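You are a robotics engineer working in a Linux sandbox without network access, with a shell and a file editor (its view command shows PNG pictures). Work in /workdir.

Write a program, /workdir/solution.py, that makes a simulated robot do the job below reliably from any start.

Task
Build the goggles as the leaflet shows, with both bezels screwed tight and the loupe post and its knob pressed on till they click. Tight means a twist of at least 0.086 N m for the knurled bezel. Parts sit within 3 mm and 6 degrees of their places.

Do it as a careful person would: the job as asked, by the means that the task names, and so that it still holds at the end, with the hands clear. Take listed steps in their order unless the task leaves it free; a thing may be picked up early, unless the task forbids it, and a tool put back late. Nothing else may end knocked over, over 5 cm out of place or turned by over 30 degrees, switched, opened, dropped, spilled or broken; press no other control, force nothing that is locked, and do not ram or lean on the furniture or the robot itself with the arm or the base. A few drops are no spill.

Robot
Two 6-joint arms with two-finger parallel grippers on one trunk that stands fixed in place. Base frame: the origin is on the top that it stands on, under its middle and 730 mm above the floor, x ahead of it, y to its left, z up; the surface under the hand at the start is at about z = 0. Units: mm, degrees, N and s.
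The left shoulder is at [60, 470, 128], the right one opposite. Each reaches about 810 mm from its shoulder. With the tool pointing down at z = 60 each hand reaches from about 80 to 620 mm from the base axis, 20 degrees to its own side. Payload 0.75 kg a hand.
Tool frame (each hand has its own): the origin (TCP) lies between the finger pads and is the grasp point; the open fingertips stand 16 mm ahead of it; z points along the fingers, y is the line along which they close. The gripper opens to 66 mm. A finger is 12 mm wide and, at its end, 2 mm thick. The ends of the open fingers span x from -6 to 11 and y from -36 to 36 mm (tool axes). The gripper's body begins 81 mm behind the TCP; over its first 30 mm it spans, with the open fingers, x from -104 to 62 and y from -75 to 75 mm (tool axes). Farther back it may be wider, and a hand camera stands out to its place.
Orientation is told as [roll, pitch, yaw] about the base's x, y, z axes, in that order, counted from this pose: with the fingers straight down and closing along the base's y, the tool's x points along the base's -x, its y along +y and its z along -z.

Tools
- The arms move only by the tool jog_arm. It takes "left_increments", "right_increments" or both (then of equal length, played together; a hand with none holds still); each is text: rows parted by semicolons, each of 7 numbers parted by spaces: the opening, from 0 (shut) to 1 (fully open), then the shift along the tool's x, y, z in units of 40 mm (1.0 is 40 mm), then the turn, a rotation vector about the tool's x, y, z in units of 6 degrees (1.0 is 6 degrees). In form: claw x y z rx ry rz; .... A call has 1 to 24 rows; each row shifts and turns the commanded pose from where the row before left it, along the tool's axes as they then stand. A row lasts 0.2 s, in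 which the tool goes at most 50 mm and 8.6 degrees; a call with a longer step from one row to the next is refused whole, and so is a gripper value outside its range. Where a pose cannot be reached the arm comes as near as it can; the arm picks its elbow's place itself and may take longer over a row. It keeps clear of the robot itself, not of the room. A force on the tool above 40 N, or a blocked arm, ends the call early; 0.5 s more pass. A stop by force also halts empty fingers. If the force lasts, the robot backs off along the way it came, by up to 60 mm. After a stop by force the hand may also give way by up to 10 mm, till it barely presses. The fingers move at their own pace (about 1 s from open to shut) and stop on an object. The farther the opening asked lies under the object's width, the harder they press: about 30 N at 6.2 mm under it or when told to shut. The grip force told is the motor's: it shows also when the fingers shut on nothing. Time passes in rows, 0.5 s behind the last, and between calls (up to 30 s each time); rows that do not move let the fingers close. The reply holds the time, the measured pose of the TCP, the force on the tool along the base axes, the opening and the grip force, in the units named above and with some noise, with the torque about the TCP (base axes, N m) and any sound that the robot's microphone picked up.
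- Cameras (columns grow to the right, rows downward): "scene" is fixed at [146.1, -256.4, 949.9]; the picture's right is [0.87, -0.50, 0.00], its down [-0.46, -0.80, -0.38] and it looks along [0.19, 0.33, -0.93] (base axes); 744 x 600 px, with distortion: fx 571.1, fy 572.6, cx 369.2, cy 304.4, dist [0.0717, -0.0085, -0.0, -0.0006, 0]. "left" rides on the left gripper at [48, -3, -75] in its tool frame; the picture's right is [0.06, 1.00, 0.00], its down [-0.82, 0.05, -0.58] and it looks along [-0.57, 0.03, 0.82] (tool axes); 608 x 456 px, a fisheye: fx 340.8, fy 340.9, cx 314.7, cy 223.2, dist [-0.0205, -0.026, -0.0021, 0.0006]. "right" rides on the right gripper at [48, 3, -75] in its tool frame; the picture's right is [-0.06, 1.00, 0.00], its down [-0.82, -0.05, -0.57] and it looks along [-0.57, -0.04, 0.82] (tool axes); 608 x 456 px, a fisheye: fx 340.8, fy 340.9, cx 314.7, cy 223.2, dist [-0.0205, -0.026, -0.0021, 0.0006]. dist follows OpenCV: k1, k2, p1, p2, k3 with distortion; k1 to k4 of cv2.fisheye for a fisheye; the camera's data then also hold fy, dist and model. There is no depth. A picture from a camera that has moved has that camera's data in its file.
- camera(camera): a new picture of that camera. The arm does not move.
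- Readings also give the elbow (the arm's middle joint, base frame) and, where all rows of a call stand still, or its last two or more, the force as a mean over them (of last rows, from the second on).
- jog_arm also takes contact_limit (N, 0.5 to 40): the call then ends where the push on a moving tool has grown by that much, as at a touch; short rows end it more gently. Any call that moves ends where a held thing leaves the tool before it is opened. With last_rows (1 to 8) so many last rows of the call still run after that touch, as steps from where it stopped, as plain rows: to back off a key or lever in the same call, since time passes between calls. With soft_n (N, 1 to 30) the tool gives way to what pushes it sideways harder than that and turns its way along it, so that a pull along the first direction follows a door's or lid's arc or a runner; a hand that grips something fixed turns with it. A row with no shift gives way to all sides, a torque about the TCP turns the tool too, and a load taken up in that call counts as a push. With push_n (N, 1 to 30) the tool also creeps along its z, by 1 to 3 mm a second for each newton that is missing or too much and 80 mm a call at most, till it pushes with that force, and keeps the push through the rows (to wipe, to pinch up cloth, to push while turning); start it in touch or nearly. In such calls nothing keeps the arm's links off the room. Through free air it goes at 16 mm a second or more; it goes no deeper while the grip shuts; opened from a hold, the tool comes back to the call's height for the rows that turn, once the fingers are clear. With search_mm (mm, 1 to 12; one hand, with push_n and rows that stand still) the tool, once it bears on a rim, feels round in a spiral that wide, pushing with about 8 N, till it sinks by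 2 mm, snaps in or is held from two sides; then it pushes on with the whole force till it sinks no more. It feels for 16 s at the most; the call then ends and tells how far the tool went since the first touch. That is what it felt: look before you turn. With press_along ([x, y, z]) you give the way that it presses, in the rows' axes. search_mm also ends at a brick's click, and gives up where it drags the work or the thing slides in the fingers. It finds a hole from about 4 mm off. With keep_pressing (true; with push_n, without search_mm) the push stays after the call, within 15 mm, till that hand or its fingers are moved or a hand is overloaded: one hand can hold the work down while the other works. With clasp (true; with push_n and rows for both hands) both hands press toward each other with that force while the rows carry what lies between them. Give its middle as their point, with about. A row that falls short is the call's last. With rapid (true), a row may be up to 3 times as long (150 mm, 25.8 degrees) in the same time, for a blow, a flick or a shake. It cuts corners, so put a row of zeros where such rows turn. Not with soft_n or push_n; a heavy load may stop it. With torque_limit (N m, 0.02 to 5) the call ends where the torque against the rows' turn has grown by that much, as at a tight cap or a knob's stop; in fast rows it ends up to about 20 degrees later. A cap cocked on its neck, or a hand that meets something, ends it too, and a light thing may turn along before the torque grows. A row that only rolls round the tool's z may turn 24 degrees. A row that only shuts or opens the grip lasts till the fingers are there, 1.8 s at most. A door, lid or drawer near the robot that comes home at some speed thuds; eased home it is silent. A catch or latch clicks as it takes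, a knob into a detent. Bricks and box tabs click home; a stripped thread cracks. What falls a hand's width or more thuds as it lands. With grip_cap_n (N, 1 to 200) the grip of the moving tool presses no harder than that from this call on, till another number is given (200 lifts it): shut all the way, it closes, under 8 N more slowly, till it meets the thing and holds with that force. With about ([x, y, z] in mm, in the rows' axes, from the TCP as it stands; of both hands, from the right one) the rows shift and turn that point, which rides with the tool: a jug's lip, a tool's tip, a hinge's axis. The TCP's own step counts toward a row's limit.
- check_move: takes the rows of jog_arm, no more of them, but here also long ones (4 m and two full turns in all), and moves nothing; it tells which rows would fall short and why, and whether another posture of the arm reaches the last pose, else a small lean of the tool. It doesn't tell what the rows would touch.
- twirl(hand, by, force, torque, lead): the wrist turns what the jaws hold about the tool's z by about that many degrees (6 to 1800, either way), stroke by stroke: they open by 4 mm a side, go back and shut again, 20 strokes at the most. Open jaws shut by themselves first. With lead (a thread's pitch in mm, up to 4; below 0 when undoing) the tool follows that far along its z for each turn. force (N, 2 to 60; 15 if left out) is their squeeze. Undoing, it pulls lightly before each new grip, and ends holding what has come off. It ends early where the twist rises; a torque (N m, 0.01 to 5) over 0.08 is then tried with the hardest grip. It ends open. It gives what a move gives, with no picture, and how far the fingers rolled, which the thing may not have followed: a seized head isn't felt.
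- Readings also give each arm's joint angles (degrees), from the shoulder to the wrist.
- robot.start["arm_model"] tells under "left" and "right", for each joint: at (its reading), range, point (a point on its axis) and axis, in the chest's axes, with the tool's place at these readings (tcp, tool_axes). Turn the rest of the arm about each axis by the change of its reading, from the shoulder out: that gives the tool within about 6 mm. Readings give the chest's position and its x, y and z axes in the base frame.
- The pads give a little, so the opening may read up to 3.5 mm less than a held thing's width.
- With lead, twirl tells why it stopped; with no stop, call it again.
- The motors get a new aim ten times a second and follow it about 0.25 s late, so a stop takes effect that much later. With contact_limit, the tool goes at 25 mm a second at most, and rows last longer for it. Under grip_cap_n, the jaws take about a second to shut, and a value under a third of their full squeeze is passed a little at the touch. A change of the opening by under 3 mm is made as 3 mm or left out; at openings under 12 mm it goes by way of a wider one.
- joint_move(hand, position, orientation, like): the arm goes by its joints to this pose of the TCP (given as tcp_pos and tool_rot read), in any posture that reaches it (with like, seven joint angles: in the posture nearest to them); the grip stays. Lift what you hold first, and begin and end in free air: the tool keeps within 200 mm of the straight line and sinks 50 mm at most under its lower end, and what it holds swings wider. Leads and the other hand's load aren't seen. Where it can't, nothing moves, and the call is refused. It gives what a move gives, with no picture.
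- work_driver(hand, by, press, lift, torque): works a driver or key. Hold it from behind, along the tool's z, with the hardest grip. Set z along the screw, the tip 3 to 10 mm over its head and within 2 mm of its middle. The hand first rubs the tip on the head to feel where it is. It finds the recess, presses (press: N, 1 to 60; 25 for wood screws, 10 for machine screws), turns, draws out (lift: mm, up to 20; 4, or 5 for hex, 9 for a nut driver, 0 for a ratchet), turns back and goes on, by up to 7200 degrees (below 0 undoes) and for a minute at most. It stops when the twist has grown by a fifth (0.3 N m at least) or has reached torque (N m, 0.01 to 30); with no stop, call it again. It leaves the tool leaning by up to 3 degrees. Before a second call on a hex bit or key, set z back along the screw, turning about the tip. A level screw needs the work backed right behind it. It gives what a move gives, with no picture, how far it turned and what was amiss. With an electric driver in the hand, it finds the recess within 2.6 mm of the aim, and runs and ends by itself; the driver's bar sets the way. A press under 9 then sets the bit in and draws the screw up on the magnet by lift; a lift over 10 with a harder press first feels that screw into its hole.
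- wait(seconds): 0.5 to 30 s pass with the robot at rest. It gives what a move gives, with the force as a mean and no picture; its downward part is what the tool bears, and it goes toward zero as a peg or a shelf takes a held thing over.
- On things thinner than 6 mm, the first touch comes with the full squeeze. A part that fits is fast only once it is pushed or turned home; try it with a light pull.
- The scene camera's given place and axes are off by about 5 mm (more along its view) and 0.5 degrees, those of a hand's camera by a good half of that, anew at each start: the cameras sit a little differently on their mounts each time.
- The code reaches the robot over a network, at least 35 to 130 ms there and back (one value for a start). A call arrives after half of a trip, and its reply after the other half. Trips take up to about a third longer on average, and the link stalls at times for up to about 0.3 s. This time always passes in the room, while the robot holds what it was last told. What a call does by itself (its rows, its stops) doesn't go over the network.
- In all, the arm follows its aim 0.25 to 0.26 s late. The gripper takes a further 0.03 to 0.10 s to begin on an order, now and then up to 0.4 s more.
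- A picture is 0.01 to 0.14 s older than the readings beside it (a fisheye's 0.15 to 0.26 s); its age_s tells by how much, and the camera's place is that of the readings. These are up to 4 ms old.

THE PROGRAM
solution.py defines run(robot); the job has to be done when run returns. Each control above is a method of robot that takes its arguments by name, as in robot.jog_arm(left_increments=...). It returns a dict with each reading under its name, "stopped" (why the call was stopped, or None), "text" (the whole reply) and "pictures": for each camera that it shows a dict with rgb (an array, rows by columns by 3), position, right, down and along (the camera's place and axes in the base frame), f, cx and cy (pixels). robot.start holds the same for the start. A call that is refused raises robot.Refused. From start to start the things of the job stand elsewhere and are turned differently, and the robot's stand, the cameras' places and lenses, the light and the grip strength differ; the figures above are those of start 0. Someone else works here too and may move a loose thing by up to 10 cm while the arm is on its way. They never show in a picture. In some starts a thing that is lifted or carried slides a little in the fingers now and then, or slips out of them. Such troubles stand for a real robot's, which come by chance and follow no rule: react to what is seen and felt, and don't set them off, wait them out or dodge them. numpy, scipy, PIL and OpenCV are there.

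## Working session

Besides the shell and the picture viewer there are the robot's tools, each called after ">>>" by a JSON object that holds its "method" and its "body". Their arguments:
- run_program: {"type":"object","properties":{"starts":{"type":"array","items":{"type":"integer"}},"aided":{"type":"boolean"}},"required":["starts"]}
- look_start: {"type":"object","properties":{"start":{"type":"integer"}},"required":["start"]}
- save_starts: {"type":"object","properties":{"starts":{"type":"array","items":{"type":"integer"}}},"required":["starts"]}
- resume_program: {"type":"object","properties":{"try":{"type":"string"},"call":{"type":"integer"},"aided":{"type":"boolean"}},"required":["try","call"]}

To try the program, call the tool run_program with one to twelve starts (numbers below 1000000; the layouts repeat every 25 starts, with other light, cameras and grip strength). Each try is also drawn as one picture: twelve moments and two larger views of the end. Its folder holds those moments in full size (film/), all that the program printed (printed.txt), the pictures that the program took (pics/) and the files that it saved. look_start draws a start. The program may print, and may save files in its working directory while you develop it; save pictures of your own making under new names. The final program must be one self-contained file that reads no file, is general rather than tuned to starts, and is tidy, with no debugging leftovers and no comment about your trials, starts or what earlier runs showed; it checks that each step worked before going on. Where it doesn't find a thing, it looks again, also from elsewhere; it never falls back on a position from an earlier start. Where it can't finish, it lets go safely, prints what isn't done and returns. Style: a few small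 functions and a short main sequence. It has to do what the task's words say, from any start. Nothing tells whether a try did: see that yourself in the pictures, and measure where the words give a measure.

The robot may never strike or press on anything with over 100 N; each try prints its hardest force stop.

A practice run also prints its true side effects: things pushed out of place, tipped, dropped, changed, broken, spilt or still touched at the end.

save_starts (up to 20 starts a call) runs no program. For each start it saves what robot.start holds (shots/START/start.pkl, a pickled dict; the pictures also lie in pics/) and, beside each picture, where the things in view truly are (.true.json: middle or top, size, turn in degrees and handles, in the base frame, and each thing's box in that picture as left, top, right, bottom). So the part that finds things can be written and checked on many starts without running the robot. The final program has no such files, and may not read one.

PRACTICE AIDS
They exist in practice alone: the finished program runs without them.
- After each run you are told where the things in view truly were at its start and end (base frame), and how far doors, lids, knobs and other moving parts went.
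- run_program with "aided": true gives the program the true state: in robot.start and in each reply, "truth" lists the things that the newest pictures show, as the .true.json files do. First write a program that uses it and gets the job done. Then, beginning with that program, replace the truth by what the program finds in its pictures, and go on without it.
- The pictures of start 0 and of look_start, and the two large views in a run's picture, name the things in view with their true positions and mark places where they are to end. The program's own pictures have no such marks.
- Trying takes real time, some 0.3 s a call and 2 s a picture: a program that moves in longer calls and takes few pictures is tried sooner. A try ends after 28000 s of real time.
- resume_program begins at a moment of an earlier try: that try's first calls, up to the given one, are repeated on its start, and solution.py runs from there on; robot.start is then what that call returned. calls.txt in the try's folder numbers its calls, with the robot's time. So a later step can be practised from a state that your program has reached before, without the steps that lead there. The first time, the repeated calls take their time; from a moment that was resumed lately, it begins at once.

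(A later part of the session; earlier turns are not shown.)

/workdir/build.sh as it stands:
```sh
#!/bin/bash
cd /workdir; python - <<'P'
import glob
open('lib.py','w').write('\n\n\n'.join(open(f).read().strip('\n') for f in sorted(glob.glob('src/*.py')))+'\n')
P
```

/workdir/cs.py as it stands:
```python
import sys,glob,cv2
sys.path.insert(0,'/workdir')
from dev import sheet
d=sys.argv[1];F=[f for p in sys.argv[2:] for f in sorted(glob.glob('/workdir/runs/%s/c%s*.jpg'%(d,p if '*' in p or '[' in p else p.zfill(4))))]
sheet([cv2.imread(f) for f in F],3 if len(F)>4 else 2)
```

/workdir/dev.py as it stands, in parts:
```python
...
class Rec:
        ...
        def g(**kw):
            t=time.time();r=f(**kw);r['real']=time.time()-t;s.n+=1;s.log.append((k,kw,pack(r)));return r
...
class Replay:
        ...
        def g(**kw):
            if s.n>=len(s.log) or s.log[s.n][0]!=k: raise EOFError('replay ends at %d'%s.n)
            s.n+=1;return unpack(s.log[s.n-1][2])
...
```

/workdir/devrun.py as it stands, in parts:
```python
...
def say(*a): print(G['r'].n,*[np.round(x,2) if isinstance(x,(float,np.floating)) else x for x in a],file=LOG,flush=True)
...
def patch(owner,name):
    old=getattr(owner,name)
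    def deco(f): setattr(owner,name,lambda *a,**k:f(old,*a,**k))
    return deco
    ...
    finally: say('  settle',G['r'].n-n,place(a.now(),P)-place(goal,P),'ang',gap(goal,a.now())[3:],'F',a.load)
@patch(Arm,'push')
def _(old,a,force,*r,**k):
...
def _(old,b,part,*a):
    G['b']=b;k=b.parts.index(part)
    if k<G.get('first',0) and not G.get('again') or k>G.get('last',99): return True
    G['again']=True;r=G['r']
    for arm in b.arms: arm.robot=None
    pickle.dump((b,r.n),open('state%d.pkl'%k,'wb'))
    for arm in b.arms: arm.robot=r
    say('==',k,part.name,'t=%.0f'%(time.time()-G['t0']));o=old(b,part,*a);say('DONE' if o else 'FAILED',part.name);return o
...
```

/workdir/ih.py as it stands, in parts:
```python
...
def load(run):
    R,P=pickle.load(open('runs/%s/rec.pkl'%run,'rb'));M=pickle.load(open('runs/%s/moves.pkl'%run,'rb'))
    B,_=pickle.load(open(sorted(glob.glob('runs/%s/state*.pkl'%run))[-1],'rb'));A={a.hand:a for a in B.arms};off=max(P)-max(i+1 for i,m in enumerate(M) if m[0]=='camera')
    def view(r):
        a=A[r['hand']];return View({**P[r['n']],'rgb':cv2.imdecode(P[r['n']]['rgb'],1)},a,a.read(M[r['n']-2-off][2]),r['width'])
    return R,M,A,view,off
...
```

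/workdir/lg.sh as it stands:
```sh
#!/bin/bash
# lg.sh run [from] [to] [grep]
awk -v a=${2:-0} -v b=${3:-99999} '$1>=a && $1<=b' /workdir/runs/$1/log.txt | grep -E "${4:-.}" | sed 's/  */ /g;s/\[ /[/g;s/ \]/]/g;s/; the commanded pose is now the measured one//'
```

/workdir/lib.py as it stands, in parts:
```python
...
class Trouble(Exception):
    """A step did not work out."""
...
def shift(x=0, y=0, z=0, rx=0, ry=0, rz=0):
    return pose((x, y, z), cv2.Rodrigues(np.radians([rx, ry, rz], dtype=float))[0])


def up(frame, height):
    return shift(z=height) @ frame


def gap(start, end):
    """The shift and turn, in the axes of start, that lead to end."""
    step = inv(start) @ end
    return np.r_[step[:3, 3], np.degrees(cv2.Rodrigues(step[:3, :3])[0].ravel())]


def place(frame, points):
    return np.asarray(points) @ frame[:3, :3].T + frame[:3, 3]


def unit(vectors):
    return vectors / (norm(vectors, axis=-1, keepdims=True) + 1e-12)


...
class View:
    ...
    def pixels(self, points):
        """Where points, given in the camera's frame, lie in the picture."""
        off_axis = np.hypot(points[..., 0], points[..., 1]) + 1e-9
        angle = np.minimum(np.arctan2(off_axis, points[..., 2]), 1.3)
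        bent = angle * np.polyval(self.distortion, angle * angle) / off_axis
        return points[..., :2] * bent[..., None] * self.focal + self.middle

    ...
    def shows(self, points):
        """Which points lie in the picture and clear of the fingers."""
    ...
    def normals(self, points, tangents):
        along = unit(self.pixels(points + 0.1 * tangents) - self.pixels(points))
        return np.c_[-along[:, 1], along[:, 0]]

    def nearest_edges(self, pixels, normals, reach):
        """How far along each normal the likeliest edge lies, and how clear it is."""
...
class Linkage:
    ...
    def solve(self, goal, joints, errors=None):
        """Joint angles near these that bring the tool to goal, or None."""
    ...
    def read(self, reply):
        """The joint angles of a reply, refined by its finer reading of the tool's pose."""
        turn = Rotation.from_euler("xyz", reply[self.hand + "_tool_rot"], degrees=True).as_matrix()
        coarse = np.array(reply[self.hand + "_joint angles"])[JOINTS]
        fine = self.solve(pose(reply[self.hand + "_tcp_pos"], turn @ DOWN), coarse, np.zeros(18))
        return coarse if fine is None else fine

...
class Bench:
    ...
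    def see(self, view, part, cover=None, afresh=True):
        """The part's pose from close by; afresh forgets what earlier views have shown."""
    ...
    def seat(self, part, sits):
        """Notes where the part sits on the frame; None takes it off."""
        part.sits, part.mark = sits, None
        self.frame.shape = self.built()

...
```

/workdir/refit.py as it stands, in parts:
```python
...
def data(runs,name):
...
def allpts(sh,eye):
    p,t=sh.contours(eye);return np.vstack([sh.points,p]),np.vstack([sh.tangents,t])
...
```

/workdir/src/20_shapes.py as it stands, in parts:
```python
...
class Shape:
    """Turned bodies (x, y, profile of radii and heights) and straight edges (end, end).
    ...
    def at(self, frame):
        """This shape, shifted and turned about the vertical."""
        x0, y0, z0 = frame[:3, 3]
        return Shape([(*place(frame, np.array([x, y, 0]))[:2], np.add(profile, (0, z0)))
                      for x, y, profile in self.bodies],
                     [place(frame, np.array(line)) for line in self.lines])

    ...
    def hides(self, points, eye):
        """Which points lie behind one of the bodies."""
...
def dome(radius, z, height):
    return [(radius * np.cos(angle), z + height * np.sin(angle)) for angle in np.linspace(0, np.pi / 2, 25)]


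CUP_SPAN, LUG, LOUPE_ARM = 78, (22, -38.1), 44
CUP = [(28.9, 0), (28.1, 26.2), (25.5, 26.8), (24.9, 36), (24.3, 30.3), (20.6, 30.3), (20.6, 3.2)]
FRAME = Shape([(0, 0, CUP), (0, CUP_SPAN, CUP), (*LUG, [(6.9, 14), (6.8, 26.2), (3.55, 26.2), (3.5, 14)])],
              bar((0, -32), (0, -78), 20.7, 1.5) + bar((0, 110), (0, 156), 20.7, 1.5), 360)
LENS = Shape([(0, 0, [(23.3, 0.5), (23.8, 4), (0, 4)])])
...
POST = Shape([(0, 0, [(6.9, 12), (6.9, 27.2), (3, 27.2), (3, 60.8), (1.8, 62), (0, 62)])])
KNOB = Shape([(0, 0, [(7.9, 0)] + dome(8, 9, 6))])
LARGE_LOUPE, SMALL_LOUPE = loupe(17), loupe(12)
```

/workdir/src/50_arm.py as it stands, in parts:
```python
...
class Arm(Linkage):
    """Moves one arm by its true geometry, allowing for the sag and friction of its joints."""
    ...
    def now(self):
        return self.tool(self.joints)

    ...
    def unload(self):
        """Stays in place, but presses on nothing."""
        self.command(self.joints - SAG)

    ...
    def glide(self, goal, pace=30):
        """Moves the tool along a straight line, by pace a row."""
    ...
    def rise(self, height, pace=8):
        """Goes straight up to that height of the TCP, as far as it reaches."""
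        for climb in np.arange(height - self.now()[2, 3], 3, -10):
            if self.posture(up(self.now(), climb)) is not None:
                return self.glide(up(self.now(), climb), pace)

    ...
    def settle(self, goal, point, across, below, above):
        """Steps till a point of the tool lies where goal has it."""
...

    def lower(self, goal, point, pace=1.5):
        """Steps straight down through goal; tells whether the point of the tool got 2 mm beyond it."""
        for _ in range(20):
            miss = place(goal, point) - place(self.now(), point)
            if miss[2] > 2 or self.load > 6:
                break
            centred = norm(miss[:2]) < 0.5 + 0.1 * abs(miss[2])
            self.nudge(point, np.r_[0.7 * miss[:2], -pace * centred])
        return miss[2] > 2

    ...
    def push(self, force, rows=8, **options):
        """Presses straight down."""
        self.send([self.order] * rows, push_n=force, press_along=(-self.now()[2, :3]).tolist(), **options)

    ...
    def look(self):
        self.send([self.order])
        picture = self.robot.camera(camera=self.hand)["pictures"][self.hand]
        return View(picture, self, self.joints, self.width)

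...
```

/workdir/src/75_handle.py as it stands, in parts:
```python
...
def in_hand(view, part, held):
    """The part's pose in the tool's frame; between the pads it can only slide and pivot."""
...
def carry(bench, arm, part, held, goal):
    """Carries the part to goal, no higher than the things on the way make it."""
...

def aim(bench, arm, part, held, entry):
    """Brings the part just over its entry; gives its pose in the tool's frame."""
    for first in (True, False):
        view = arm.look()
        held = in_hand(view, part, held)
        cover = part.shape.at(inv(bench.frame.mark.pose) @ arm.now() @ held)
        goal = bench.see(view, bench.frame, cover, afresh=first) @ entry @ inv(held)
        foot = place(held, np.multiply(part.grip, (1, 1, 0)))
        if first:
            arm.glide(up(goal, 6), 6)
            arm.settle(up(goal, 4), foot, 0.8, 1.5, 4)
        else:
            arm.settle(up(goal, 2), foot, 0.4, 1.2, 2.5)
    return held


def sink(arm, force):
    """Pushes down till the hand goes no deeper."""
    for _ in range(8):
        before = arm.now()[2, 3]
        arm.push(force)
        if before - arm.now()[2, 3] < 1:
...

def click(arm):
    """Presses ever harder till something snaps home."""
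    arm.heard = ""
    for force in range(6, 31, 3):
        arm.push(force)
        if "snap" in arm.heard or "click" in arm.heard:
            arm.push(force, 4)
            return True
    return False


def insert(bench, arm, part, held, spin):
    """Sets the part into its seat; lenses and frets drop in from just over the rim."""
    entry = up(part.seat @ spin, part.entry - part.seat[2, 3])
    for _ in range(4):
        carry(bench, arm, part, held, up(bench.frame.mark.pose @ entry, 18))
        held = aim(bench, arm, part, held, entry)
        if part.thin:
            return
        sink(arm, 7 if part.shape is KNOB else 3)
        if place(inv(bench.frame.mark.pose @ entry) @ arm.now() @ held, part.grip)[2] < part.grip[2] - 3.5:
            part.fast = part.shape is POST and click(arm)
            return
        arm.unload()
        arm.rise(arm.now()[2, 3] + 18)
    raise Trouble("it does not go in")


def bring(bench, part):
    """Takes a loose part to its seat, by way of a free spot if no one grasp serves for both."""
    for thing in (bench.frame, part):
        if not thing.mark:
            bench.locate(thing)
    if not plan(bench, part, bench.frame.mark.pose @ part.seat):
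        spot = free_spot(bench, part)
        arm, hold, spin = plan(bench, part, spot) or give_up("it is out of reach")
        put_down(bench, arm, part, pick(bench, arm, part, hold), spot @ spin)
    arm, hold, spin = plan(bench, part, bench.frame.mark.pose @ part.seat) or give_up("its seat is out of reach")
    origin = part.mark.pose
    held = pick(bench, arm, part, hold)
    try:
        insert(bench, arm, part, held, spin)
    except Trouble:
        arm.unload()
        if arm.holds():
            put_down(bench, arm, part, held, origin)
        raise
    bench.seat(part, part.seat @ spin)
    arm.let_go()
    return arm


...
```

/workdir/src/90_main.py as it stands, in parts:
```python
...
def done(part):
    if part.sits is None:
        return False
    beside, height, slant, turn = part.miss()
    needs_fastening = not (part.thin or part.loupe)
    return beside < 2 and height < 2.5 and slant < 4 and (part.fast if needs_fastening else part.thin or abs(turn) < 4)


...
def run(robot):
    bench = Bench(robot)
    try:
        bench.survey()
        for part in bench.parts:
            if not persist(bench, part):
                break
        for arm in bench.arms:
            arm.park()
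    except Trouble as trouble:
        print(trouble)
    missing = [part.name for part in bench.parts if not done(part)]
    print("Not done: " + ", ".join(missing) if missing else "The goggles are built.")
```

```bash
cd /workdir; export OMP_NUM_THREADS=1 OPENBLAS_NUM_THREADS=1; cat > refit2.py <<'P'
from ih import *
from refit import allpts,data
def groups(runs,name):
    Gs=[]
    for run in runs:
        R,M,A,view,off=load(run);rs=[r for r in R if r['kind']=='orbit '+name]
        if rs: Gs.append([rs[0]['camera']@rs[0]['seen'],[(view(r),r['camera']) for r in rs]])
    return Gs
def refit(Gs,make,x,sd,zsd=.25):
    x=x0=np.array(x,float);G=len(x);Gs=[[T.copy(),V] for T,V in Gs];base=[g[0].copy() for g in Gs];sp=np.array([2,2,zsd,.2,.2,2.]);jit=np.diag([.12,.12,.12,.05,.05,.05])**2
    for reach in (1.5,1.5,1.2,1,1,1,1,1):
        sh=make(x);ds=[make(x+e) for e in np.eye(G)*1e-5];H=np.diag(np.array(sd,float)**-2.)*sum(len(g[1]) for g in Gs)/4;g=H@(x0-x);back=[];sc=[];res=[]
        for (T,V),b0 in zip(Gs,base):
            N=np.zeros((6+G,6+G));b=np.zeros(6+G);N[:6,:6]+=np.diag(sp**-2);b[:6]+=sp**-2*gap(T,b0)
            for v,C in V:
                S=inv(C)@T;eye=inv(S)[:3,3];P,Tn=allpts(sh,eye);keep=~sh.hides(P,eye)&v.shows(place(S,P))
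                dP=[allpts(s,eye)[0] for s in ds];dP=np.array([(q-P)[keep]*1e5 if len(q)==len(P) else 0*P[keep] for q in dP])
                p=P[keep];X=place(S,p);u=v.pixels(X);nn=v.normals(X,Tn[keep]@S[:3,:3].T);o,w=v.nearest_edges(u,nn,reach);sc.append(w.sum()/(len(w)+10))
                sl=np.stack([((v.pixels(X+.01*ax)-u)*nn).sum(1)*100 for ax in S[:3,:3].T],1);J=np.c_[sl,np.radians(np.cross(p,sl)),np.einsum('knj,nj->nk',dP,sl)]
                W=J.T*w*300/(len(p)+50);n=W@J;c=W@o;K=np.linalg.inv(n[:6,:6]+inv(jit));N+=n-n[:,:6]@K@n[:6];b+=c-n[:,:6]@K@c[:6]
                if len(V)>1: d=np.linalg.solve(n[:2,:2],c[:2]);e=unit(eye[:2]);res.append((d@e,d@[-e[1],e[0]]))
            K=np.linalg.solve(N[:6,:6],np.c_[N[:6,6:],b[:6]]);H=H+N[6:,6:]-N[6:,:6]@K[:,:-1];g=g+b[6:]-N[6:,:6]@K[:,-1];back.append(K)
        dx=np.linalg.solve(H,g);x=x+dx
        for d,K in zip(Gs,back): d[0]=d[0]@shift(*(K[:,-1]-K[:,:-1]@dx))
    sh=make(x);own=np.array([gap(T,fit([(v,C)],sh,T,[3,3,3,3,3,3])[0]) for T,V in Gs for v,C in V])
    res=[]
    for T,V in Gs:
        if len(V)>1:
            for v,C in V: d=gap(T,fit([(v,C)],sh,T,[3,3,.02,.02,.02,1])[0])[:2];e=unit((inv(T)@C)[:2,3]);res.append((d@e,d@[-e[1],e[0]]))
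    print(x,'score %.3f'%np.mean(sc),'free z %.2f +- %.2f'%(own[:,2].mean(),own[:,2].std()),'res',np.mean(res,0),np.std(res,0),'dz',np.mean([gap(b,g[0])[2] for b,g in zip(base,Gs)]).round(2));return x
if __name__=='__main__':
    runs=['031_start3','031_start4'];old=['030_start13','030_start1']
    def singles(name): return [[S,[(v,np.eye(4))]] for v,S,k in data(old,name) if k!='far'][::2]
    K=groups(runs,'knob')+singles('knob');L=groups(runs,'large loupe')+singles('large');S=groups(runs,'small loupe')+singles('small');F=groups(runs,'lug')
    for s in (.001,.5):
        refit(K,lambda x:Shape([(0,0,[(x[0],x[4])]+dome(x[1],x[2],x[3]))]),[7.9,8,9,6,0],[s,s,2*s,2*s,s])
        for D,r in((L,17),(S,12)):
            refit(D,lambda x:Shape([(0,0,[(r+x[0],x[1]),(r+x[2],x[3]),(r+x[4],x[5]),(r+x[6],x[7])]),(x[14],0,[(x[8],0),(x[9],12),(x[10],12),(x[11],0)])],bar((r+1,0),(37,0),x[12],x[13])),[.1,0,-.15,4.2,-2,4.3,-1.6,3.55,6.9,6.8,3.15,3.2,3.8,2.5,44],[s]*15)
        def fr(x):
            cup=x[:14].reshape(-1,2)
            return Shape([(0,0,cup),(0,x[14],cup),(x[15],x[16],x[17:25].reshape(-1,2))],bar((0,-32),(0,-78),x[25],x[26])+bar((0,110),(0,156),x[25],x[26]))
        refit(F,fr,np.r_[np.ravel(CUP),78,LUG,np.ravel(FRAME.bodies[2][2]),20.7,1.5],[s]*27)
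P
python refit2.py
```

```text
[ 7.9  8.   9.   6.  -0. ] score 0.466 free z 0.58 +- 0.66 res [-0.42 -0.27] [0.19 0.11] dz 0.39
[ 0.1   0.   -0.15  4.2  -2.    4.3  -1.6   3.55  6.9   6.8   3.15  3.2   3.8   2.5  44.  ] score 0.609 free z 0.28 +- 0.40 res [-0.46 -0.45] [0.39 0.22] dz 0.35
[ 0.1  -0.   -0.15  4.2  -2.    4.3  -1.6   3.55  6.9   6.8   3.15  3.2   3.8   2.5  44.  ] score 0.541 free z 0.38 +- 1.18 res [-0.41 -0.3 ] [0.46 0.48] dz 0.13
[ 28.9    0.    28.1   26.2   25.5   26.8   24.9   36.    24.3   30.3   20.6   30.3   20.6    3.2   78.    22.   -38.1    6.9   14.     6.8   26.2    3.55  26.2    3.5   14.    20.7    1.5 ] score 0.681 free z 0.20 +- 0.32 res [-0.01 -0.22] [0.22 0.09] dz 0.4
[ 7.36  8.03  9.92  6.9  -0.11] score 0.557 free z 0.11 +- 0.65 res [-0.02 -0.27] [0.17 0.11] dz 0.01
[-0.03 -0.36  0.05  3.85 -1.74  3.91 -1.71  3.79  6.88  6.81  3.12  2.83  4.02  2.3  44.32] score 0.632 free z 0.70 +- 1.51 res [-0.25 -0.32] [0.32 0.43] dz 0.04
[ 0.21 -0.08 -0.26  4.07 -1.96  4.23 -1.51  3.66  6.71  6.66  3.08  2.51  3.87  2.32 44.15] score 0.559 free z 0.38 +- 0.64 res [-0.3  -0.06] [0.24 0.23] dz 0.22
[ 29.27   1.71  27.96  26.3   25.77  26.66  24.88  36.27  24.4   30.19  20.84  30.29  20.74   2.79  78.01  22.09 -38.13   6.91  13.79   6.72  26.06   3.56  25.62   3.48  14.    20.66   2.05] score 0.721 free z 0.06 +- 0.23 res [-0.04 -0.22] [0.24 0.1 ] dz 0.25
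```

```bash
cd /workdir
python - <<'P'
s=open('src/20_shapes.py').read()
s=s.replace("CUP = [(28.9, 0), (28.1, 26.2), (25.5, 26.8), (24.9, 36), (24.3, 30.3), (20.6, 30.3), (20.6, 3.2)]","CUP = [(29.1, 1), (28, 26.3), (25.75, 26.7), (24.9, 36.2), (24.4, 30.3), (20.8, 30.3), (20.7, 3)]")
s=s.replace("[(6.9, 14), (6.8, 26.2), (3.55, 26.2), (3.5, 14)]","[(6.9, 14), (6.75, 26.1), (3.55, 26), (3.5, 14)]").replace("20.7, 1.5)","20.7, 2)")
s=s.replace("[(7.9, 0)] + dome(8, 9, 6)","[(7.4, 0)] + dome(8, 10, 6.8)")
open('src/20_shapes.py','w').write(s)
s=open('src/75_handle.py').read()
old=s[s.index('def aim('):s.index('def click(')]
new='''def aim(bench, arm, part, held, entry):
    """Holds the part over its entry; gives its pose in the tool's frame, and the tool's pose at the entry."""
    carry(bench, arm, part, held, up(bench.frame.mark.pose @ entry, 18))
    view = arm.look()
    held = in_hand(view, part, held)
    cover = part.shape.at(inv(bench.frame.mark.pose) @ arm.now() @ held)
    goal = bench.see(view, bench.frame, cover) @ entry @ inv(held)
    arm.glide(up(goal, 7), 6)
    return held, goal


def sink(arm, floor):
    """Pushes the TCP down to that height, harder where it sticks."""
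    force = 3
    while force < 10 and arm.now()[2, 3] > floor:
        before = arm.now()[2, 3]
        arm.push(force)
        force += 3 * (before - arm.now()[2, 3] < 2.5)


'''
s=s.replace(old,new)
old=s[s.index('def insert('):s.index('def bring(')]
new='''def insert(bench, arm, part, held, spin):
    """Sets the part into its seat; lenses and frets drop in from just over the rim."""
    depth = part.entry - part.seat[2, 3]
    for _ in range(4):
        held, goal = aim(bench, arm, part, held, up(part.seat @ spin, depth))
        foot = place(held, np.multiply(part.grip, (1, 1, 0)))
        if part.thin:
            return arm.settle(up(goal, 2), foot, 0.45, 1.2, 2.5)
        if arm.lower(goal, foot) or part.shape is KNOB:
            sink(arm, goal[2, 3] - depth + (0.5 if part.loupe else 4))
        if arm.now()[2, 3] < goal[2, 3] - 3.5:
            part.fast = part.shape is POST and click(arm)
            return
        arm.unload()
        arm.rise(arm.now()[2, 3] + 18)
    raise Trouble("it does not go in")


'''
s=s.replace(old,new)
open('src/75_handle.py','w').write(s)
s=open('src/50_arm.py').read()
s=s.replace("def lower(self, goal, point, pace=1.5):","def lower(self, goal, point):").replace("-pace * centred","-2 * centred")
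open('src/50_arm.py','w').write(s)
s=open('src/90_main.py').read()
s=s.replace("return beside < 2 and height < 2.5 and slant < 4 and (part.fast if needs_fastening else part.thin or abs(turn) < 4)",
"return beside < 2 and (height < 2.5 or part.loupe) and slant < 4 and (part.fast if needs_fastening else part.thin or abs(turn) < 3.5)")
s=s.replace("for part in bench.parts:\n            if not persist","for part in bench.parts + [part for part in bench.parts if part.loupe]:\n            if not persist")
open('src/90_main.py','w').write(s)
s=open('devrun.py').read()
s=s.replace("@patch(Arm,'push')","""@patch(Arm,'lower')
def _(old,a,goal,P):
    n=G['r'].n;o=old(a,goal,P);say('  lower',o,G['r'].n-n,place(a.now(),P)-place(goal,P),'ang',gap(goal,a.now())[3:],'F',a.load);return o
@patch(Arm,'push')""")
s=s.replace("open('state%d.pkl'%k,'wb')","open('state%d%s.pkl'%(k,'' if part.sits is None else 'b'),'wb')")
open('devrun.py','w').write(s)
P
./build.sh
cat > solution.py <<'P'
import sys
sys.path.insert(0,'/workdir')
import devrun
def run(robot): devrun.run(robot, first=6)
P
```

```text
(no output)
```

>>> {"method": "run_program", "body": {"starts": [5,7]}}

```text
start 5: the program ran to its end; ended at 428 s after 373 calls; force stops 0; side effects: none; picture: runs/032_start5/film.png
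truly, at the start (base frame, mm): goggle frame middle [325.0, 50.0, 27.0], turned -90.0 degrees; green lens middle [350.0, -165.0, 21.0], turned -90.0 degrees; orange lens middle [415.0, 220.0, 21.0], turned -90.0 degrees; copper cog fret middle [415.0, -110.0, 21.0], turned -90.0 degrees; silver cross fret middle [350.0, 265.0, 21.0], turned -90.0 degrees; large loupe middle [436.0, 65.0, 15.0], turned -70.0 degrees; small loupe middle [473.0, 191.0, 15.0], turned 102.0 degrees; knurled bezel middle [192.0, 248.0, 12.0], turned 109.0 degrees; knurled bezel middle [182.0, -125.0, 11.0], turned 104.0 degrees; loupe post middle [440.0, -35.0, 40.0], turned -90.0 degrees; copper knob middle [488.0, 37.0, 17.0], turned 97.0 degrees; beige project board middle [370.0, 50.0, 10.0], turned -90.0 degrees; goggles leaflet middle [640.0, 50.0, 133.0], turned -90.0 degrees
truly, at the end (base frame, mm): goggle frame middle [325.0, 48.0, 27.0], turned -87.0 degrees; green lens middle [350.0, -165.0, 21.0], turned -90.0 degrees; orange lens middle [415.0, 220.0, 21.0], turned -90.0 degrees; copper cog fret middle [415.0, -110.0, 21.0], turned -90.0 degrees; silver cross fret middle [350.0, 265.0, 21.0], turned -90.0 degrees; large loupe middle [338.0, -4.0, 56.0], turned -60.0 degrees; small loupe middle [366.0, -8.0, 69.0], turned -127.0 degrees; knurled bezel middle [192.0, 248.0, 12.0], turned 109.0 degrees; knurled bezel middle [182.0, -125.0, 11.0], turned 104.0 degrees; loupe post middle [351.0, -28.0, 54.0], turned -90.0 degrees; copper knob middle [351.0, -28.0, 83.0], turned 106.0 degrees; beige project board middle [370.0, 50.0, 10.0], turned -90.0 degrees
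knob: the knob is not where it was
Not done: green lens, orange lens, cog fret, cross fret, left bezel, right bezel

start 7: the program ran to its end; ended at 344 s after 309 calls; force stops 0; side effects: none; picture: runs/032_start7/film.png
truly, at the start (base frame, mm): goggle frame middle [325.0, 50.0, 27.0], turned -90.0 degrees; green lens middle [350.0, -165.0, 21.0], turned -90.0 degrees; orange lens middle [415.0, 220.0, 21.0], turned -90.0 degrees; copper cog fret middle [415.0, -110.0, 21.0], turned -90.0 degrees; silver cross fret middle [350.0, 265.0, 21.0], turned -90.0 degrees; large loupe middle [447.0, 50.0, 15.0], turned 55.0 degrees; small loupe middle [495.0, 222.0, 15.0], turned 165.0 degrees; knurled bezel middle [100.0, 117.0, 6.0], turned -21.0 degrees; knurled bezel middle [242.0, -172.0, 15.0], turned 119.0 degrees; loupe post middle [440.0, -35.0, 40.0], turned -90.0 degrees; copper knob middle [505.0, 136.0, 17.0], turned -154.0 degrees; beige project board middle [370.0, 50.0, 10.0], turned -90.0 degrees; light switch rocker middle [736.0, 450.0, 463.0], turned to 7.0 degrees (shut -7.0, open 7.0); goggles leaflet middle [640.0, 50.0, 133.0], turned -90.0 degrees
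truly, at the end (base frame, mm): goggle frame middle [325.0, 50.0, 27.0], turned -88.0 degrees; green lens middle [350.0, -165.0, 21.0], turned -90.0 degrees; orange lens middle [415.0, 220.0, 21.0], turned -90.0 degrees; copper cog fret middle [415.0, -110.0, 21.0], turned -90.0 degrees; silver cross fret middle [350.0, 265.0, 21.0], turned -90.0 degrees; large loupe middle [336.0, -4.0, 56.0], turned -57.0 degrees; small loupe middle [365.0, -7.0, 69.0], turned -129.0 degrees; knurled bezel middle [100.0, 117.0, 6.0], turned -21.0 degrees; knurled bezel middle [242.0, -172.0, 15.0], turned 119.0 degrees; loupe post middle [350.0, -26.0, 54.0], turned -79.0 degrees; copper knob middle [350.0, -26.0, 83.0], turned 173.0 degrees
truly, parts that move: light switch rocker turns from -7 (shut) to 7 (open) degrees: 7 at the start, 7 to 7 on the way, 7 at the end
Not done: green lens, orange lens, cog fret, cross fret, left bezel, right bezel
```

```bash
cd /workdir; ./lg.sh 032_start5 | cut -c1-170 | grep -v 'see frame' ; ./lg.sh 032_start7 | cut -c1-170| grep -vE 'see |inhand|settle'
```

```text
50 survey frame [322 13 9] green l [349 -163 19] orange [411 223 19] cog fre [414 -107 19] cross f [346 268 19] left be [188 249 9] right b [181 -124 7] loupe p [438 -32 
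50 [-0.98 -0.8 -0.12 2.22 2.16 -0.57] [-0.54 0.04 0.26 3.21 -1.2 3.8]
50 == 6 loupe post t=134
50 plan loupe post ('right', 'tilt 7', 'yaws 48 48') 0s
50 plan loupe post ('right', 'tilt 7', 'yaws 48 48') 0s
56 see loupe post 0.64 moved [-0.58 -0.61 0.15 -0. 0.11 0.09] own [-0.1 -0.1 0.6 -0.15 0.09]
58 settle 1 [-0.49 -0.23 0.12] ang [0.07 0.13 0.03] F -1.2
60 see loupe post 0.62 moved [-0.3 -0.23 0.12 -0.02 0.05 0.18] own [-0.19 -0.19 0.6 -0.17 0.26]
61 settle 0 [0.24 0.03 1.07] ang [-0.08 0.15 0.16] F 1.7
65 inhand 0.66 w 4.4 [0.03 0.2 0.01 -0.05 -0.05 0.] at [3.69 -0.04 15.69]
70 inhand 0.67 w 4.4 [-0.03 0.01 0.01 0.03 0.03 -0.] at [3.69 -0.01 15.68]
83 lower True 12 [-0.5 0.07 -2.29] ang [0.09 0.03 -0.15] F 1.1
84 push 3 went [0.78 0.24 -8.18] F 6.7
85 push 6 went [0.11 -0.01 0.1] F 7.6
86 push 9 went [0.1 0.1 -0.1] F 11.7
87 push 12 went [0.32 0.28 -0.1] F 12.4
88 push 15 went [0.32 0.27 -0.29] F 15.5
89 ! right None snap []
89 push 18 went [0.43 0.26 -0.49] F 19.2
90 push 18 went [0.1 0.1 -0.] F 17.0
100 INSPECT loupe post 0.6 [0.33 0.44 0.26 0.] [0.19 0.27 0.44 -0.08 0.25]
100 DONE loupe post
100 == 7 large loupe t=273
100 plan large loupe ('left', 'tilt 7', 'yaws -58 -47') 0s
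100 plan large loupe ('left', 'tilt 7', 'yaws -58 -47') 0s
107 see large loupe 0.78 moved [-0.3 0.18 0.02 -0.01 -0.07 0.11] own [-0.04 -0. 0.59 0.07 -0.04]
110 settle 2 [-0.23 0.37 -1.14] ang [-0.02 0.43 -0.17] F 0.9
112 see large loupe 0.77 moved [-0.09 -0.14 0.06 -0.01 0.01 -0.02] own [-0.08 -0.11 0.43 -0.15 0.15]
114 settle 1 [-0.34 0.36 -0.94] ang [0.02 0.18 0.23] F 1.3
118 inhand 0.74 w 12.4 [0.45 -0.18 0.04 0.01 0.11 -0.5] at [3.09 0. 15.01]
123 inhand 0.74 w 12.4 [0. 0.08 0.02 0.01 0.07 0.04] at [3.06 0.08 15.]
141 lower True 17 [1.04 0.15 -2.68] ang [-0.25 -0.08 -0.06] F 0.0
142 push 3 went [0.36 -0.67 -16.35] F 1.4
143 push 3 went [0.67 -0.35 -11.43] F 1.1
144 push 3 went [0.4 -0.5 -3.02] F 2.3
145 push 3 went [0.2 -0.1 -0.] F 2.9
146 push 6 went [1.11 -0.2 0.07] F 5.6
147 push 9 went [0.22 -0.09 -0.03] F 9.1
157 INSPECT large loupe 0.54 [0.58 2.27 3.66 -0.29] [-0.12 0.57 2.27 2.2 -2.93]
157 DONE large loupe
157 == 8 small loupe t=397
157 plan small loupe ('left', 'tilt 7', 'yaws -150 -24') 0s
157 plan small loupe ('left', 'tilt 7', 'yaws -150 -24') 0s
163 see small loupe 0.79 moved [-0.08 0.55 0.1 0.02 -0.03 -0.52] own [0.2 -0.07 0.72 0.07 0.18]
165 settle 1 [0.39 -0.19 0.54] ang [0.17 -0.16 -0.06] F 2.5
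167 see small loupe 0.78 moved [-0.23 0.08 0.1 0.01 0.01 -0.06] own [0.03 0.07 0.54 0.22 0.1]
169 settle 1 [0.43 -0.19 1.29] ang [0.2 -0.05 -0.07] F 2.8
173 inhand 0.81 w 12.8 [-0.4 -0.59 -0.01 0.02 0.03 -0.16] at [3.77 0.04 16.51]
179 inhand 0.77 w 12.8 [-0. 0.05 -0. -0.01 0.08 0.17] at [3.73 0.02 16.52]
199 lower True 19 [-1.02 -0.07 -3.53] ang [-0. -0.1 0.18] F 0.4
200 push 3 went [1.17 -0.79 -16.75] F 2.1
201 push 3 went [1.23 -0.19 -0.38] F 2.5
202 push 6 went [1.94 -0.19 -0.5] F 7.0
203 push 9 went [2.46 -0.37 -0.33] F 11.0
213 INSPECT small loupe 0.68 [0.25 2. 1.82 1.29] [-0.02 -0.25 2. 0.77 -1.65]
213 DONE small loupe
213 == 9 knob t=509
213 plan knob ('left', 'tilt 14', 'yaws -47 -57') 0s
213 plan knob ('left', 'tilt 14', 'yaws -47 -57') 0s
219 see knob 0.67 moved [-0.29 0.97 0.3 -0.01 0.05 0.34] own [-0.07 0.04 0.29 -0.14 0.21]
220 settle 0 [-0.01 0. 3.44] ang [-0.18 0.09 0.01] F -0.9
222 LOST knob 0.07
222 TROUBLE lib.Trouble: the knob is not where it was
228 LOCATE knob
279 found [457.78 108.77 8.76] 0.04 10
279 plan knob ('left', 'tilt 7', 'yaws -47 -57') 0s
279 plan knob ('left', 'tilt 7', 'yaws -47 -57') 0s
284 see knob 0.63 moved [-0.29 0.4 0.21 0.03 0.04 0.43] own [0.08 -0.08 -0.37 0.23 0.18]
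290 settle 5 [-0.75 -0.73 -0.5] ang [0.05 0.44 0.11] F -1.0
292 see knob 0.63 moved [-0.08 -0.19 0.06 -0. 0.02 0.42] own [-0.15 -0.15 0.33 -0.09 0.37]
293 settle 0 [-0.06 -0.71 1.23] ang [0.11 0.65 0.17] F 1.9
297 inhand 0.5 w 14.4 [-0.54 -0.11 0. -0. 0.01 0.] at [3.49 0.06 14.36]
302 inhand 0.48 w 14.4 [-0. -0.06 0.01 0. 0.01 0.] at [3.45 0.02 14.35]
309 lower True 6 [0.18 0.35 -3.17] ang [-0.03 -0.09 -0.01] F 1.0
310 push 3 went [1.42 -0.31 -4.6] F 3.4
320 INSPECT knob 0.55 [0.58 1.82 0.29 0.] [0.26 0.52 1.82 -0.16 -0.24]
333 settle 5 [0.28 -0.12 0.16] ang [-0.08 0.14 0.16] F -0.8
335 push 6 went [0.8 -0.15 -3.78] F 6.2
336 push 9 went [0.5 -0.11 0.2] F 10.2
337 push 12 went [1.93 -0.21 0.14] F 12.3
338 push 15 went [1.73 -0.32 -0.27] F 17.1
339 ! right None snap []
339 push 18 went [3.24 -0.53 -1.19] F 19.4
340 push 18 went [0.71 -0.1 0.01] F 20.9
351 INSPECT knob 0.54 [0.33 1.53 2.03 0.] [-0.15 -0.29 1.53 -0.67 1.92]
351 DONE knob
351 == 7 large loupe t=752
361 INSPECT large loupe 0.51 [0.25 -0.09 1.11 -1.4] [-0.07 0.24 -0.09 0.84 -0.73]
361 DONE large loupe
361 == 8 small loupe t=767
371 INSPECT small loupe 0.39 [0.24 0.15 1.11 2.26] [-0.15 -0.18 0.15 -0.59 0.94]
371 DONE small loupe
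373 END t=782
50 survey frame [328 10 9] green l [354 -166 19] orange [418 219 19] cog fre [418 -111 19] cross f [354 264 19] left be [103 117 0] right b [245 -173 9] loupe p [443 -36 
50 [-0.76 -0.04 -0.43 3.08 -0.75 2.56] [-0.83 -0.13 0.25 2.96 -1.33 -0.55]
50 == 6 loupe post t=134
50 plan loupe post ('right', 'tilt 7', 'yaws 48 60') 0s
50 plan loupe post ('right', 'tilt 7', 'yaws 48 60') 0s
93 lower True 17 [-0.21 0.6 -2.59] ang [0.13 0.04 -0.03] F 0.4
94 push 3 went [0.52 0.09 -7.95] F 9.7
95 push 6 went [0. 0.1 -0.] F 8.1
96 push 9 went [0.22 0.18 -0.09] F 10.3
97 push 12 went [0.72 0.38 -0.08] F 13.4
98 ! right None snap []
98 push 15 went [0.22 0.17 -0.99] F 15.6
99 push 15 went [0.11 0.09 0.01] F 15.1
109 INSPECT loupe post 0.65 [0.51 0.28 0.4 0.] [0.37 0.36 0.28 0.1 -0.39]
109 DONE loupe post
109 == 7 large loupe t=274
109 plan large loupe ('left', 'tilt 7', 'yaws 19 -95') 0s
109 plan large loupe ('left', 'tilt 7', 'yaws 19 -95') 0s
146 lower True 14 [0.33 0.18 -5.08] ang [-0.2 -0.1 -0.07] F 1.7
147 push 3 went [0.32 -0.17 -16.57] F 1.4
148 push 3 went [1.04 -0.42 -11.76] F 9.9
149 push 3 went [-0.2 -0. 0.] F 7.4
150 push 6 went [0.01 -0. 0.02] F 7.0
151 push 9 went [0.73 0.01 -0.08] F 10.8
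161 INSPECT large loupe 0.6 [0.49 2.99 3.15 -1.31] [-0.07 0.49 2.99 -0.5 -3.11]
161 DONE large loupe
161 == 8 small loupe t=386
161 plan small loupe ('left', 'tilt 7', 'yaws -99 -38') 0s
161 plan small loupe ('left', 'tilt 7', 'yaws -99 -38') 0s
195 lower True 11 [0.28 0.43 -3.77] ang [-0.09 -0.05 -0.1] F 1.8
196 push 3 went [0.28 -0.26 -17.56] F 3.0
197 push 3 went [0.33 -0.1 0.04] F 3.4
198 push 6 went [0.52 -0.29 0.12] F 5.4
199 push 9 went [2.15 -0.09 -0.36] F 9.4
209 INSPECT small loupe 0.7 [0.49 2.43 3.08 0.85] [-0.44 0.2 2.43 1.24 -2.82]
209 DONE small loupe
209 == 9 knob t=485
209 plan knob ('left', 'tilt 7', 'yaws -11 -58') 0s
209 plan knob ('left', 'tilt 7', 'yaws -11 -58') 0s
248 lower True 19 [0.13 -0.14 -2.82] ang [0.11 -0.18 0.31] F 0.9
249 push 3 went [1.57 -0.12 -4.76] F 3.5
259 INSPECT knob 0.64 [0.66 2.47 2.4 0.] [-0.07 0.65 2.47 1.94 1.41]
272 push 6 went [0.81 0.84 -5.94] F 8.5
273 push 9 went [0.9 -0.33 0.3] F 9.1
274 push 12 went [0.91 -0.12 -0.18] F 12.4
275 push 15 went [2.23 -0.24 -0.06] F 15.7
276 ! right None snap []
276 push 18 went [3.84 -1.15 -1.28] F 18.3
277 push 18 went [0.61 -0.01 -0.09] F 19.3
288 INSPECT knob 0.63 [0.61 0.77 1.41 0.] [0.58 0.2 0.77 0.59 -1.28]
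288 DONE knob
288 == 7 large loupe t=618
297 INSPECT large loupe 0.59 [0.12 0.12 0.31 0.99] [0.12 0.05 0.12 -0.31 -0.03]
297 DONE large loupe
297 == 8 small loupe t=630
307 INSPECT small loupe 0.35 [0.32 -1.2 0.45 1.85] [-0.29 0.14 -1.2 0.17 -0.41]
307 DONE small loupe
309 END t=647
```

```bash
cd /workdir; export OMP_NUM_THREADS=1; python - <<'P'
from dev import *
for run,ns in (('032_start5',[*range(83,92),*range(141,149),*range(199,205),*range(333,344)]),('032_start7',range(270,280))):
    M=pickle.load(open('runs/%s/moves.pkl'%run,'rb'))
    for n in ns:
        k,kw,r=M[n-1]
        if k=='camera': continue
        h=kw.get('hand') or ('left' if 'left_increments' in kw else 'right')
        print(n,h[0],k[:3],kw.get('push_n'),r[h+'_tcp_pos'],r[h+'_tool_rot'],r[h+'_contact_force'],r[h+'_moment'],r[h+'_gripper_width'])
P
ls runs/032_start5/film; python cs.py 032_start5 0157_sits* 0213_sits* 0320_sits* 0351_sits* 0361_sits* 0371_sits* 0319_* 0350_*; ls runs/032_start5 | grep sits
```

```text
83 r jog None [350.0, -25.4, 77.7] [-3.6, -6.1, 54.0] [1.4, 1.6, 1.1] [-0.11, 0.06, -0.02] 4.4
84 r jog 3 [350.7, -25.0, 69.5] [-3.6, -6.6, 54.2] [-2.4, -3.4, 6.7] [-0.03, 0.05, 0.02] 4.4
85 r jog 6 [350.8, -25.0, 69.6] [-3.6, -6.7, 54.2] [-1.5, -2.6, 7.6] [-0.12, 0.14, 0.02] 4.4
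86 r jog 9 [350.9, -24.9, 69.5] [-3.6, -6.7, 54.2] [-0.5, -2.5, 11.7] [-0.22, 0.2, 0.0] 4.4
87 r jog 12 [351.2, -24.6, 69.4] [-3.6, -6.9, 54.2] [-0.6, -0.7, 12.4] [-0.22, 0.18, -0.01] 4.4
88 r jog 15 [351.5, -24.3, 69.1] [-3.6, -7.2, 54.2] [-0.9, -2.0, 15.5] [-0.28, 0.25, -0.04] 4.4
89 r jog 18 [351.9, -24.0, 68.6] [-3.6, -7.6, 54.2] [-2.4, -4.3, 19.2] [-0.31, 0.3, 0.01] 4.4
90 r jog 18 [352.0, -23.9, 68.6] [-3.6, -7.6, 54.2] [-3.0, -5.2, 17.0] [-0.21, 0.24, -0.03] 4.4
91 r joi None [352.1, -24.1, 68.7] [-3.6, -7.6, 54.2] [0.5, 0.9, 0.5] [0.1, 0.0, 0.01] 4.4
141 l jog None [347.2, -35.6, 99.7] [2.7, -9.6, -47.6] [1.6, -4.2, 0.0] [0.14, 0.08, -0.01] 12.4
142 l jog 3 [347.6, -36.2, 83.4] [2.6, -10.0, -47.8] [0.1, -1.1, 1.4] [0.13, 0.09, -0.01] 12.4
143 l jog 3 [348.3, -36.5, 72.0] [2.5, -10.2, -47.9] [1.0, -0.3, 1.1] [0.12, 0.1, 0.02] 12.4
144 l jog 3 [348.7, -37.0, 69.0] [2.5, -10.3, -47.7] [-1.8, 3.8, 2.3] [-0.18, -0.09, -0.02] 12.4
145 l jog 3 [348.9, -37.1, 69.0] [2.5, -10.3, -47.7] [-1.6, 3.2, 2.9] [-0.1, -0.06, 0.01] 12.4
146 l jog 6 [350.0, -37.3, 69.1] [2.4, -10.5, -47.6] [-1.0, 1.1, 5.6] [-0.11, 0.01, 0.01] 12.4
147 l jog 9 [350.2, -37.4, 69.1] [2.4, -10.7, -47.6] [-0.4, 1.6, 9.1] [0.09, 0.15, -0.01] 12.4
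148 l joi None [350.0, -37.4, 69.1] [2.4, -10.6, -47.6] [0.6, 0.9, 1.4] [-0.14, -0.02, -0.03] 12.4
199 l jog None [348.1, -36.5, 101.1] [1.1, -10.2, -25.3] [5.1, -9.2, 0.4] [0.1, 0.09, 0.02] 12.8
200 l jog 3 [349.3, -37.2, 84.4] [0.9, -10.5, -25.4] [2.8, -7.2, 2.1] [0.13, 0.08, -0.01] 12.8
201 l jog 3 [350.5, -37.4, 84.1] [0.7, -10.9, -25.4] [-0.3, -0.8, 2.5] [0.07, 0.06, 0.01] 12.8
202 l jog 6 [352.4, -37.6, 83.7] [0.4, -11.4, -25.2] [2.6, -4.1, 7.0] [0.14, 0.17, 0.02] 12.8
203 l jog 9 [354.8, -38.0, 83.5] [0.0, -12.1, -25.0] [2.9, -4.5, 11.0] [0.16, 0.21, 0.04] 12.8
204 l joi None [354.3, -37.8, 83.7] [0.1, -12.0, -25.0] [-0.5, 1.1, 1.2] [-0.08, 0.02, -0.05] 12.8
333 r jog None [355.7, -26.3, 112.1] [-2.8, 1.4, 67.7] [-0.3, -0.9, -0.8] [0.12, 0.0, -0.04] 30.0
334 r jog None [355.2, -26.1, 111.8] [-2.7, 1.4, 68.0] [3.9, 4.8, 0.9] [-0.1, 0.02, -0.02] 0.0
335 r jog 6 [356.0, -26.2, 108.0] [-2.9, 0.8, 68.0] [2.3, 2.5, 6.2] [-0.12, 0.11, 0.0] 0.0
336 r jog 9 [356.5, -26.3, 108.2] [-3.1, 0.4, 68.0] [2.8, 3.3, 10.2] [-0.14, 0.1, -0.04] 0.0
337 r jog 12 [358.4, -26.5, 108.3] [-3.2, -0.2, 67.9] [2.5, 1.7, 12.3] [-0.2, 0.14, -0.01] 0.0
338 r jog 15 [360.1, -26.8, 108.0] [-3.4, -0.9, 67.8] [2.5, 1.2, 17.1] [-0.18, 0.17, -0.02] 0.0
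339 r jog 18 [363.3, -27.3, 106.8] [-3.7, -1.5, 67.6] [2.9, 0.2, 19.4] [-0.18, 0.2, 0.02] 0.0
340 r jog 18 [364.0, -27.4, 106.8] [-3.7, -1.6, 67.5] [2.4, 0.0, 20.9] [-0.19, 0.16, -0.01] 0.0
341 r joi None [364.4, -27.6, 106.9] [-3.8, -1.6, 67.6] [1.0, 1.7, 2.6] [-0.01, 0.01, -0.01] 0.0
342 r jog None [363.8, -28.6, 117.2] [-3.6, -1.1, 67.5] [0.7, 1.0, -2.6] [0.05, -0.05, 0.01] 0.0
343 r joi None [364.0, -28.0, 117.8] [-3.7, -1.3, 67.5] [-0.7, -0.1, -0.7] [0.09, -0.01, 0.01] 0.0
270 r jog None [355.0, -25.3, 112.2] [-2.8, 1.5, 62.9] [5.4, 8.1, 0.5] [-0.01, 0.11, 0.03] 29.9
271 r jog None [355.0, -25.3, 112.5] [-2.9, 1.5, 62.9] [2.9, 5.1, -0.7] [0.05, 0.03, 0.01] 0.0
272 r jog 6 [355.8, -24.4, 106.5] [-3.0, 0.5, 63.0] [2.4, 5.6, 8.5] [-0.1, 0.18, 0.02] 0.0
273 r jog 9 [356.7, -24.7, 106.8] [-3.2, 0.0, 62.9] [1.7, 3.4, 9.1] [-0.18, 0.16, 0.0] 0.0
274 r jog 12 [357.6, -24.8, 106.6] [-3.3, -0.5, 62.8] [2.2, 2.3, 12.4] [-0.15, 0.15, 0.02] 0.0
275 r jog 15 [359.8, -25.0, 106.5] [-3.4, -1.3, 62.7] [1.1, 0.7, 15.7] [-0.19, 0.2, 0.01] 0.0
276 r jog 18 [363.6, -26.1, 105.2] [-3.6, -2.0, 62.4] [2.4, 0.7, 18.3] [-0.17, 0.18, 0.0] 0.0
277 r jog 18 [364.2, -26.1, 105.1] [-3.6, -2.1, 62.4] [3.0, 0.4, 19.3] [-0.14, 0.19, -0.01] 0.0
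278 r joi None [363.8, -26.0, 106.2] [-3.6, -2.0, 62.4] [1.4, 1.0, 0.2] [-0.11, 0.06, -0.04] 0.0
279 r jog None [363.4, -26.8, 118.4] [-3.6, -1.6, 62.3] [-0.1, 0.8, -2.7] [0.13, -0.03, -0.04] 0.0
00_0s.png
01_22s.png
02_40s.png
03_89s.png
04_106s.png
05_133s.png
06_157s.png
07_197s.png
08_232s.png
09_288s.png
10_348s.png
11_428s.png
c0097_sits.jpg
c0100_sits.jpg
c0154_sits.jpg
c0157_sits.jpg
c0210_sits.jpg
c0213_sits.jpg
c0317_sits.jpg
c0320_sits.jpg
c0348_sits.jpg
c0351_sits.jpg
c0358_sits.jpg
c0361_sits.jpg
c0368_sits.jpg
c0371_sits.jpg
```

```bash
cd /workdir; python cs.py 032_start5 0154_sits* 0157_sits* 0213_sits* 0320_sits* 0351_sits* 0358_sits* 0361_sits* 0368_sits* 0371_sits*
```

```text
(no output)
```

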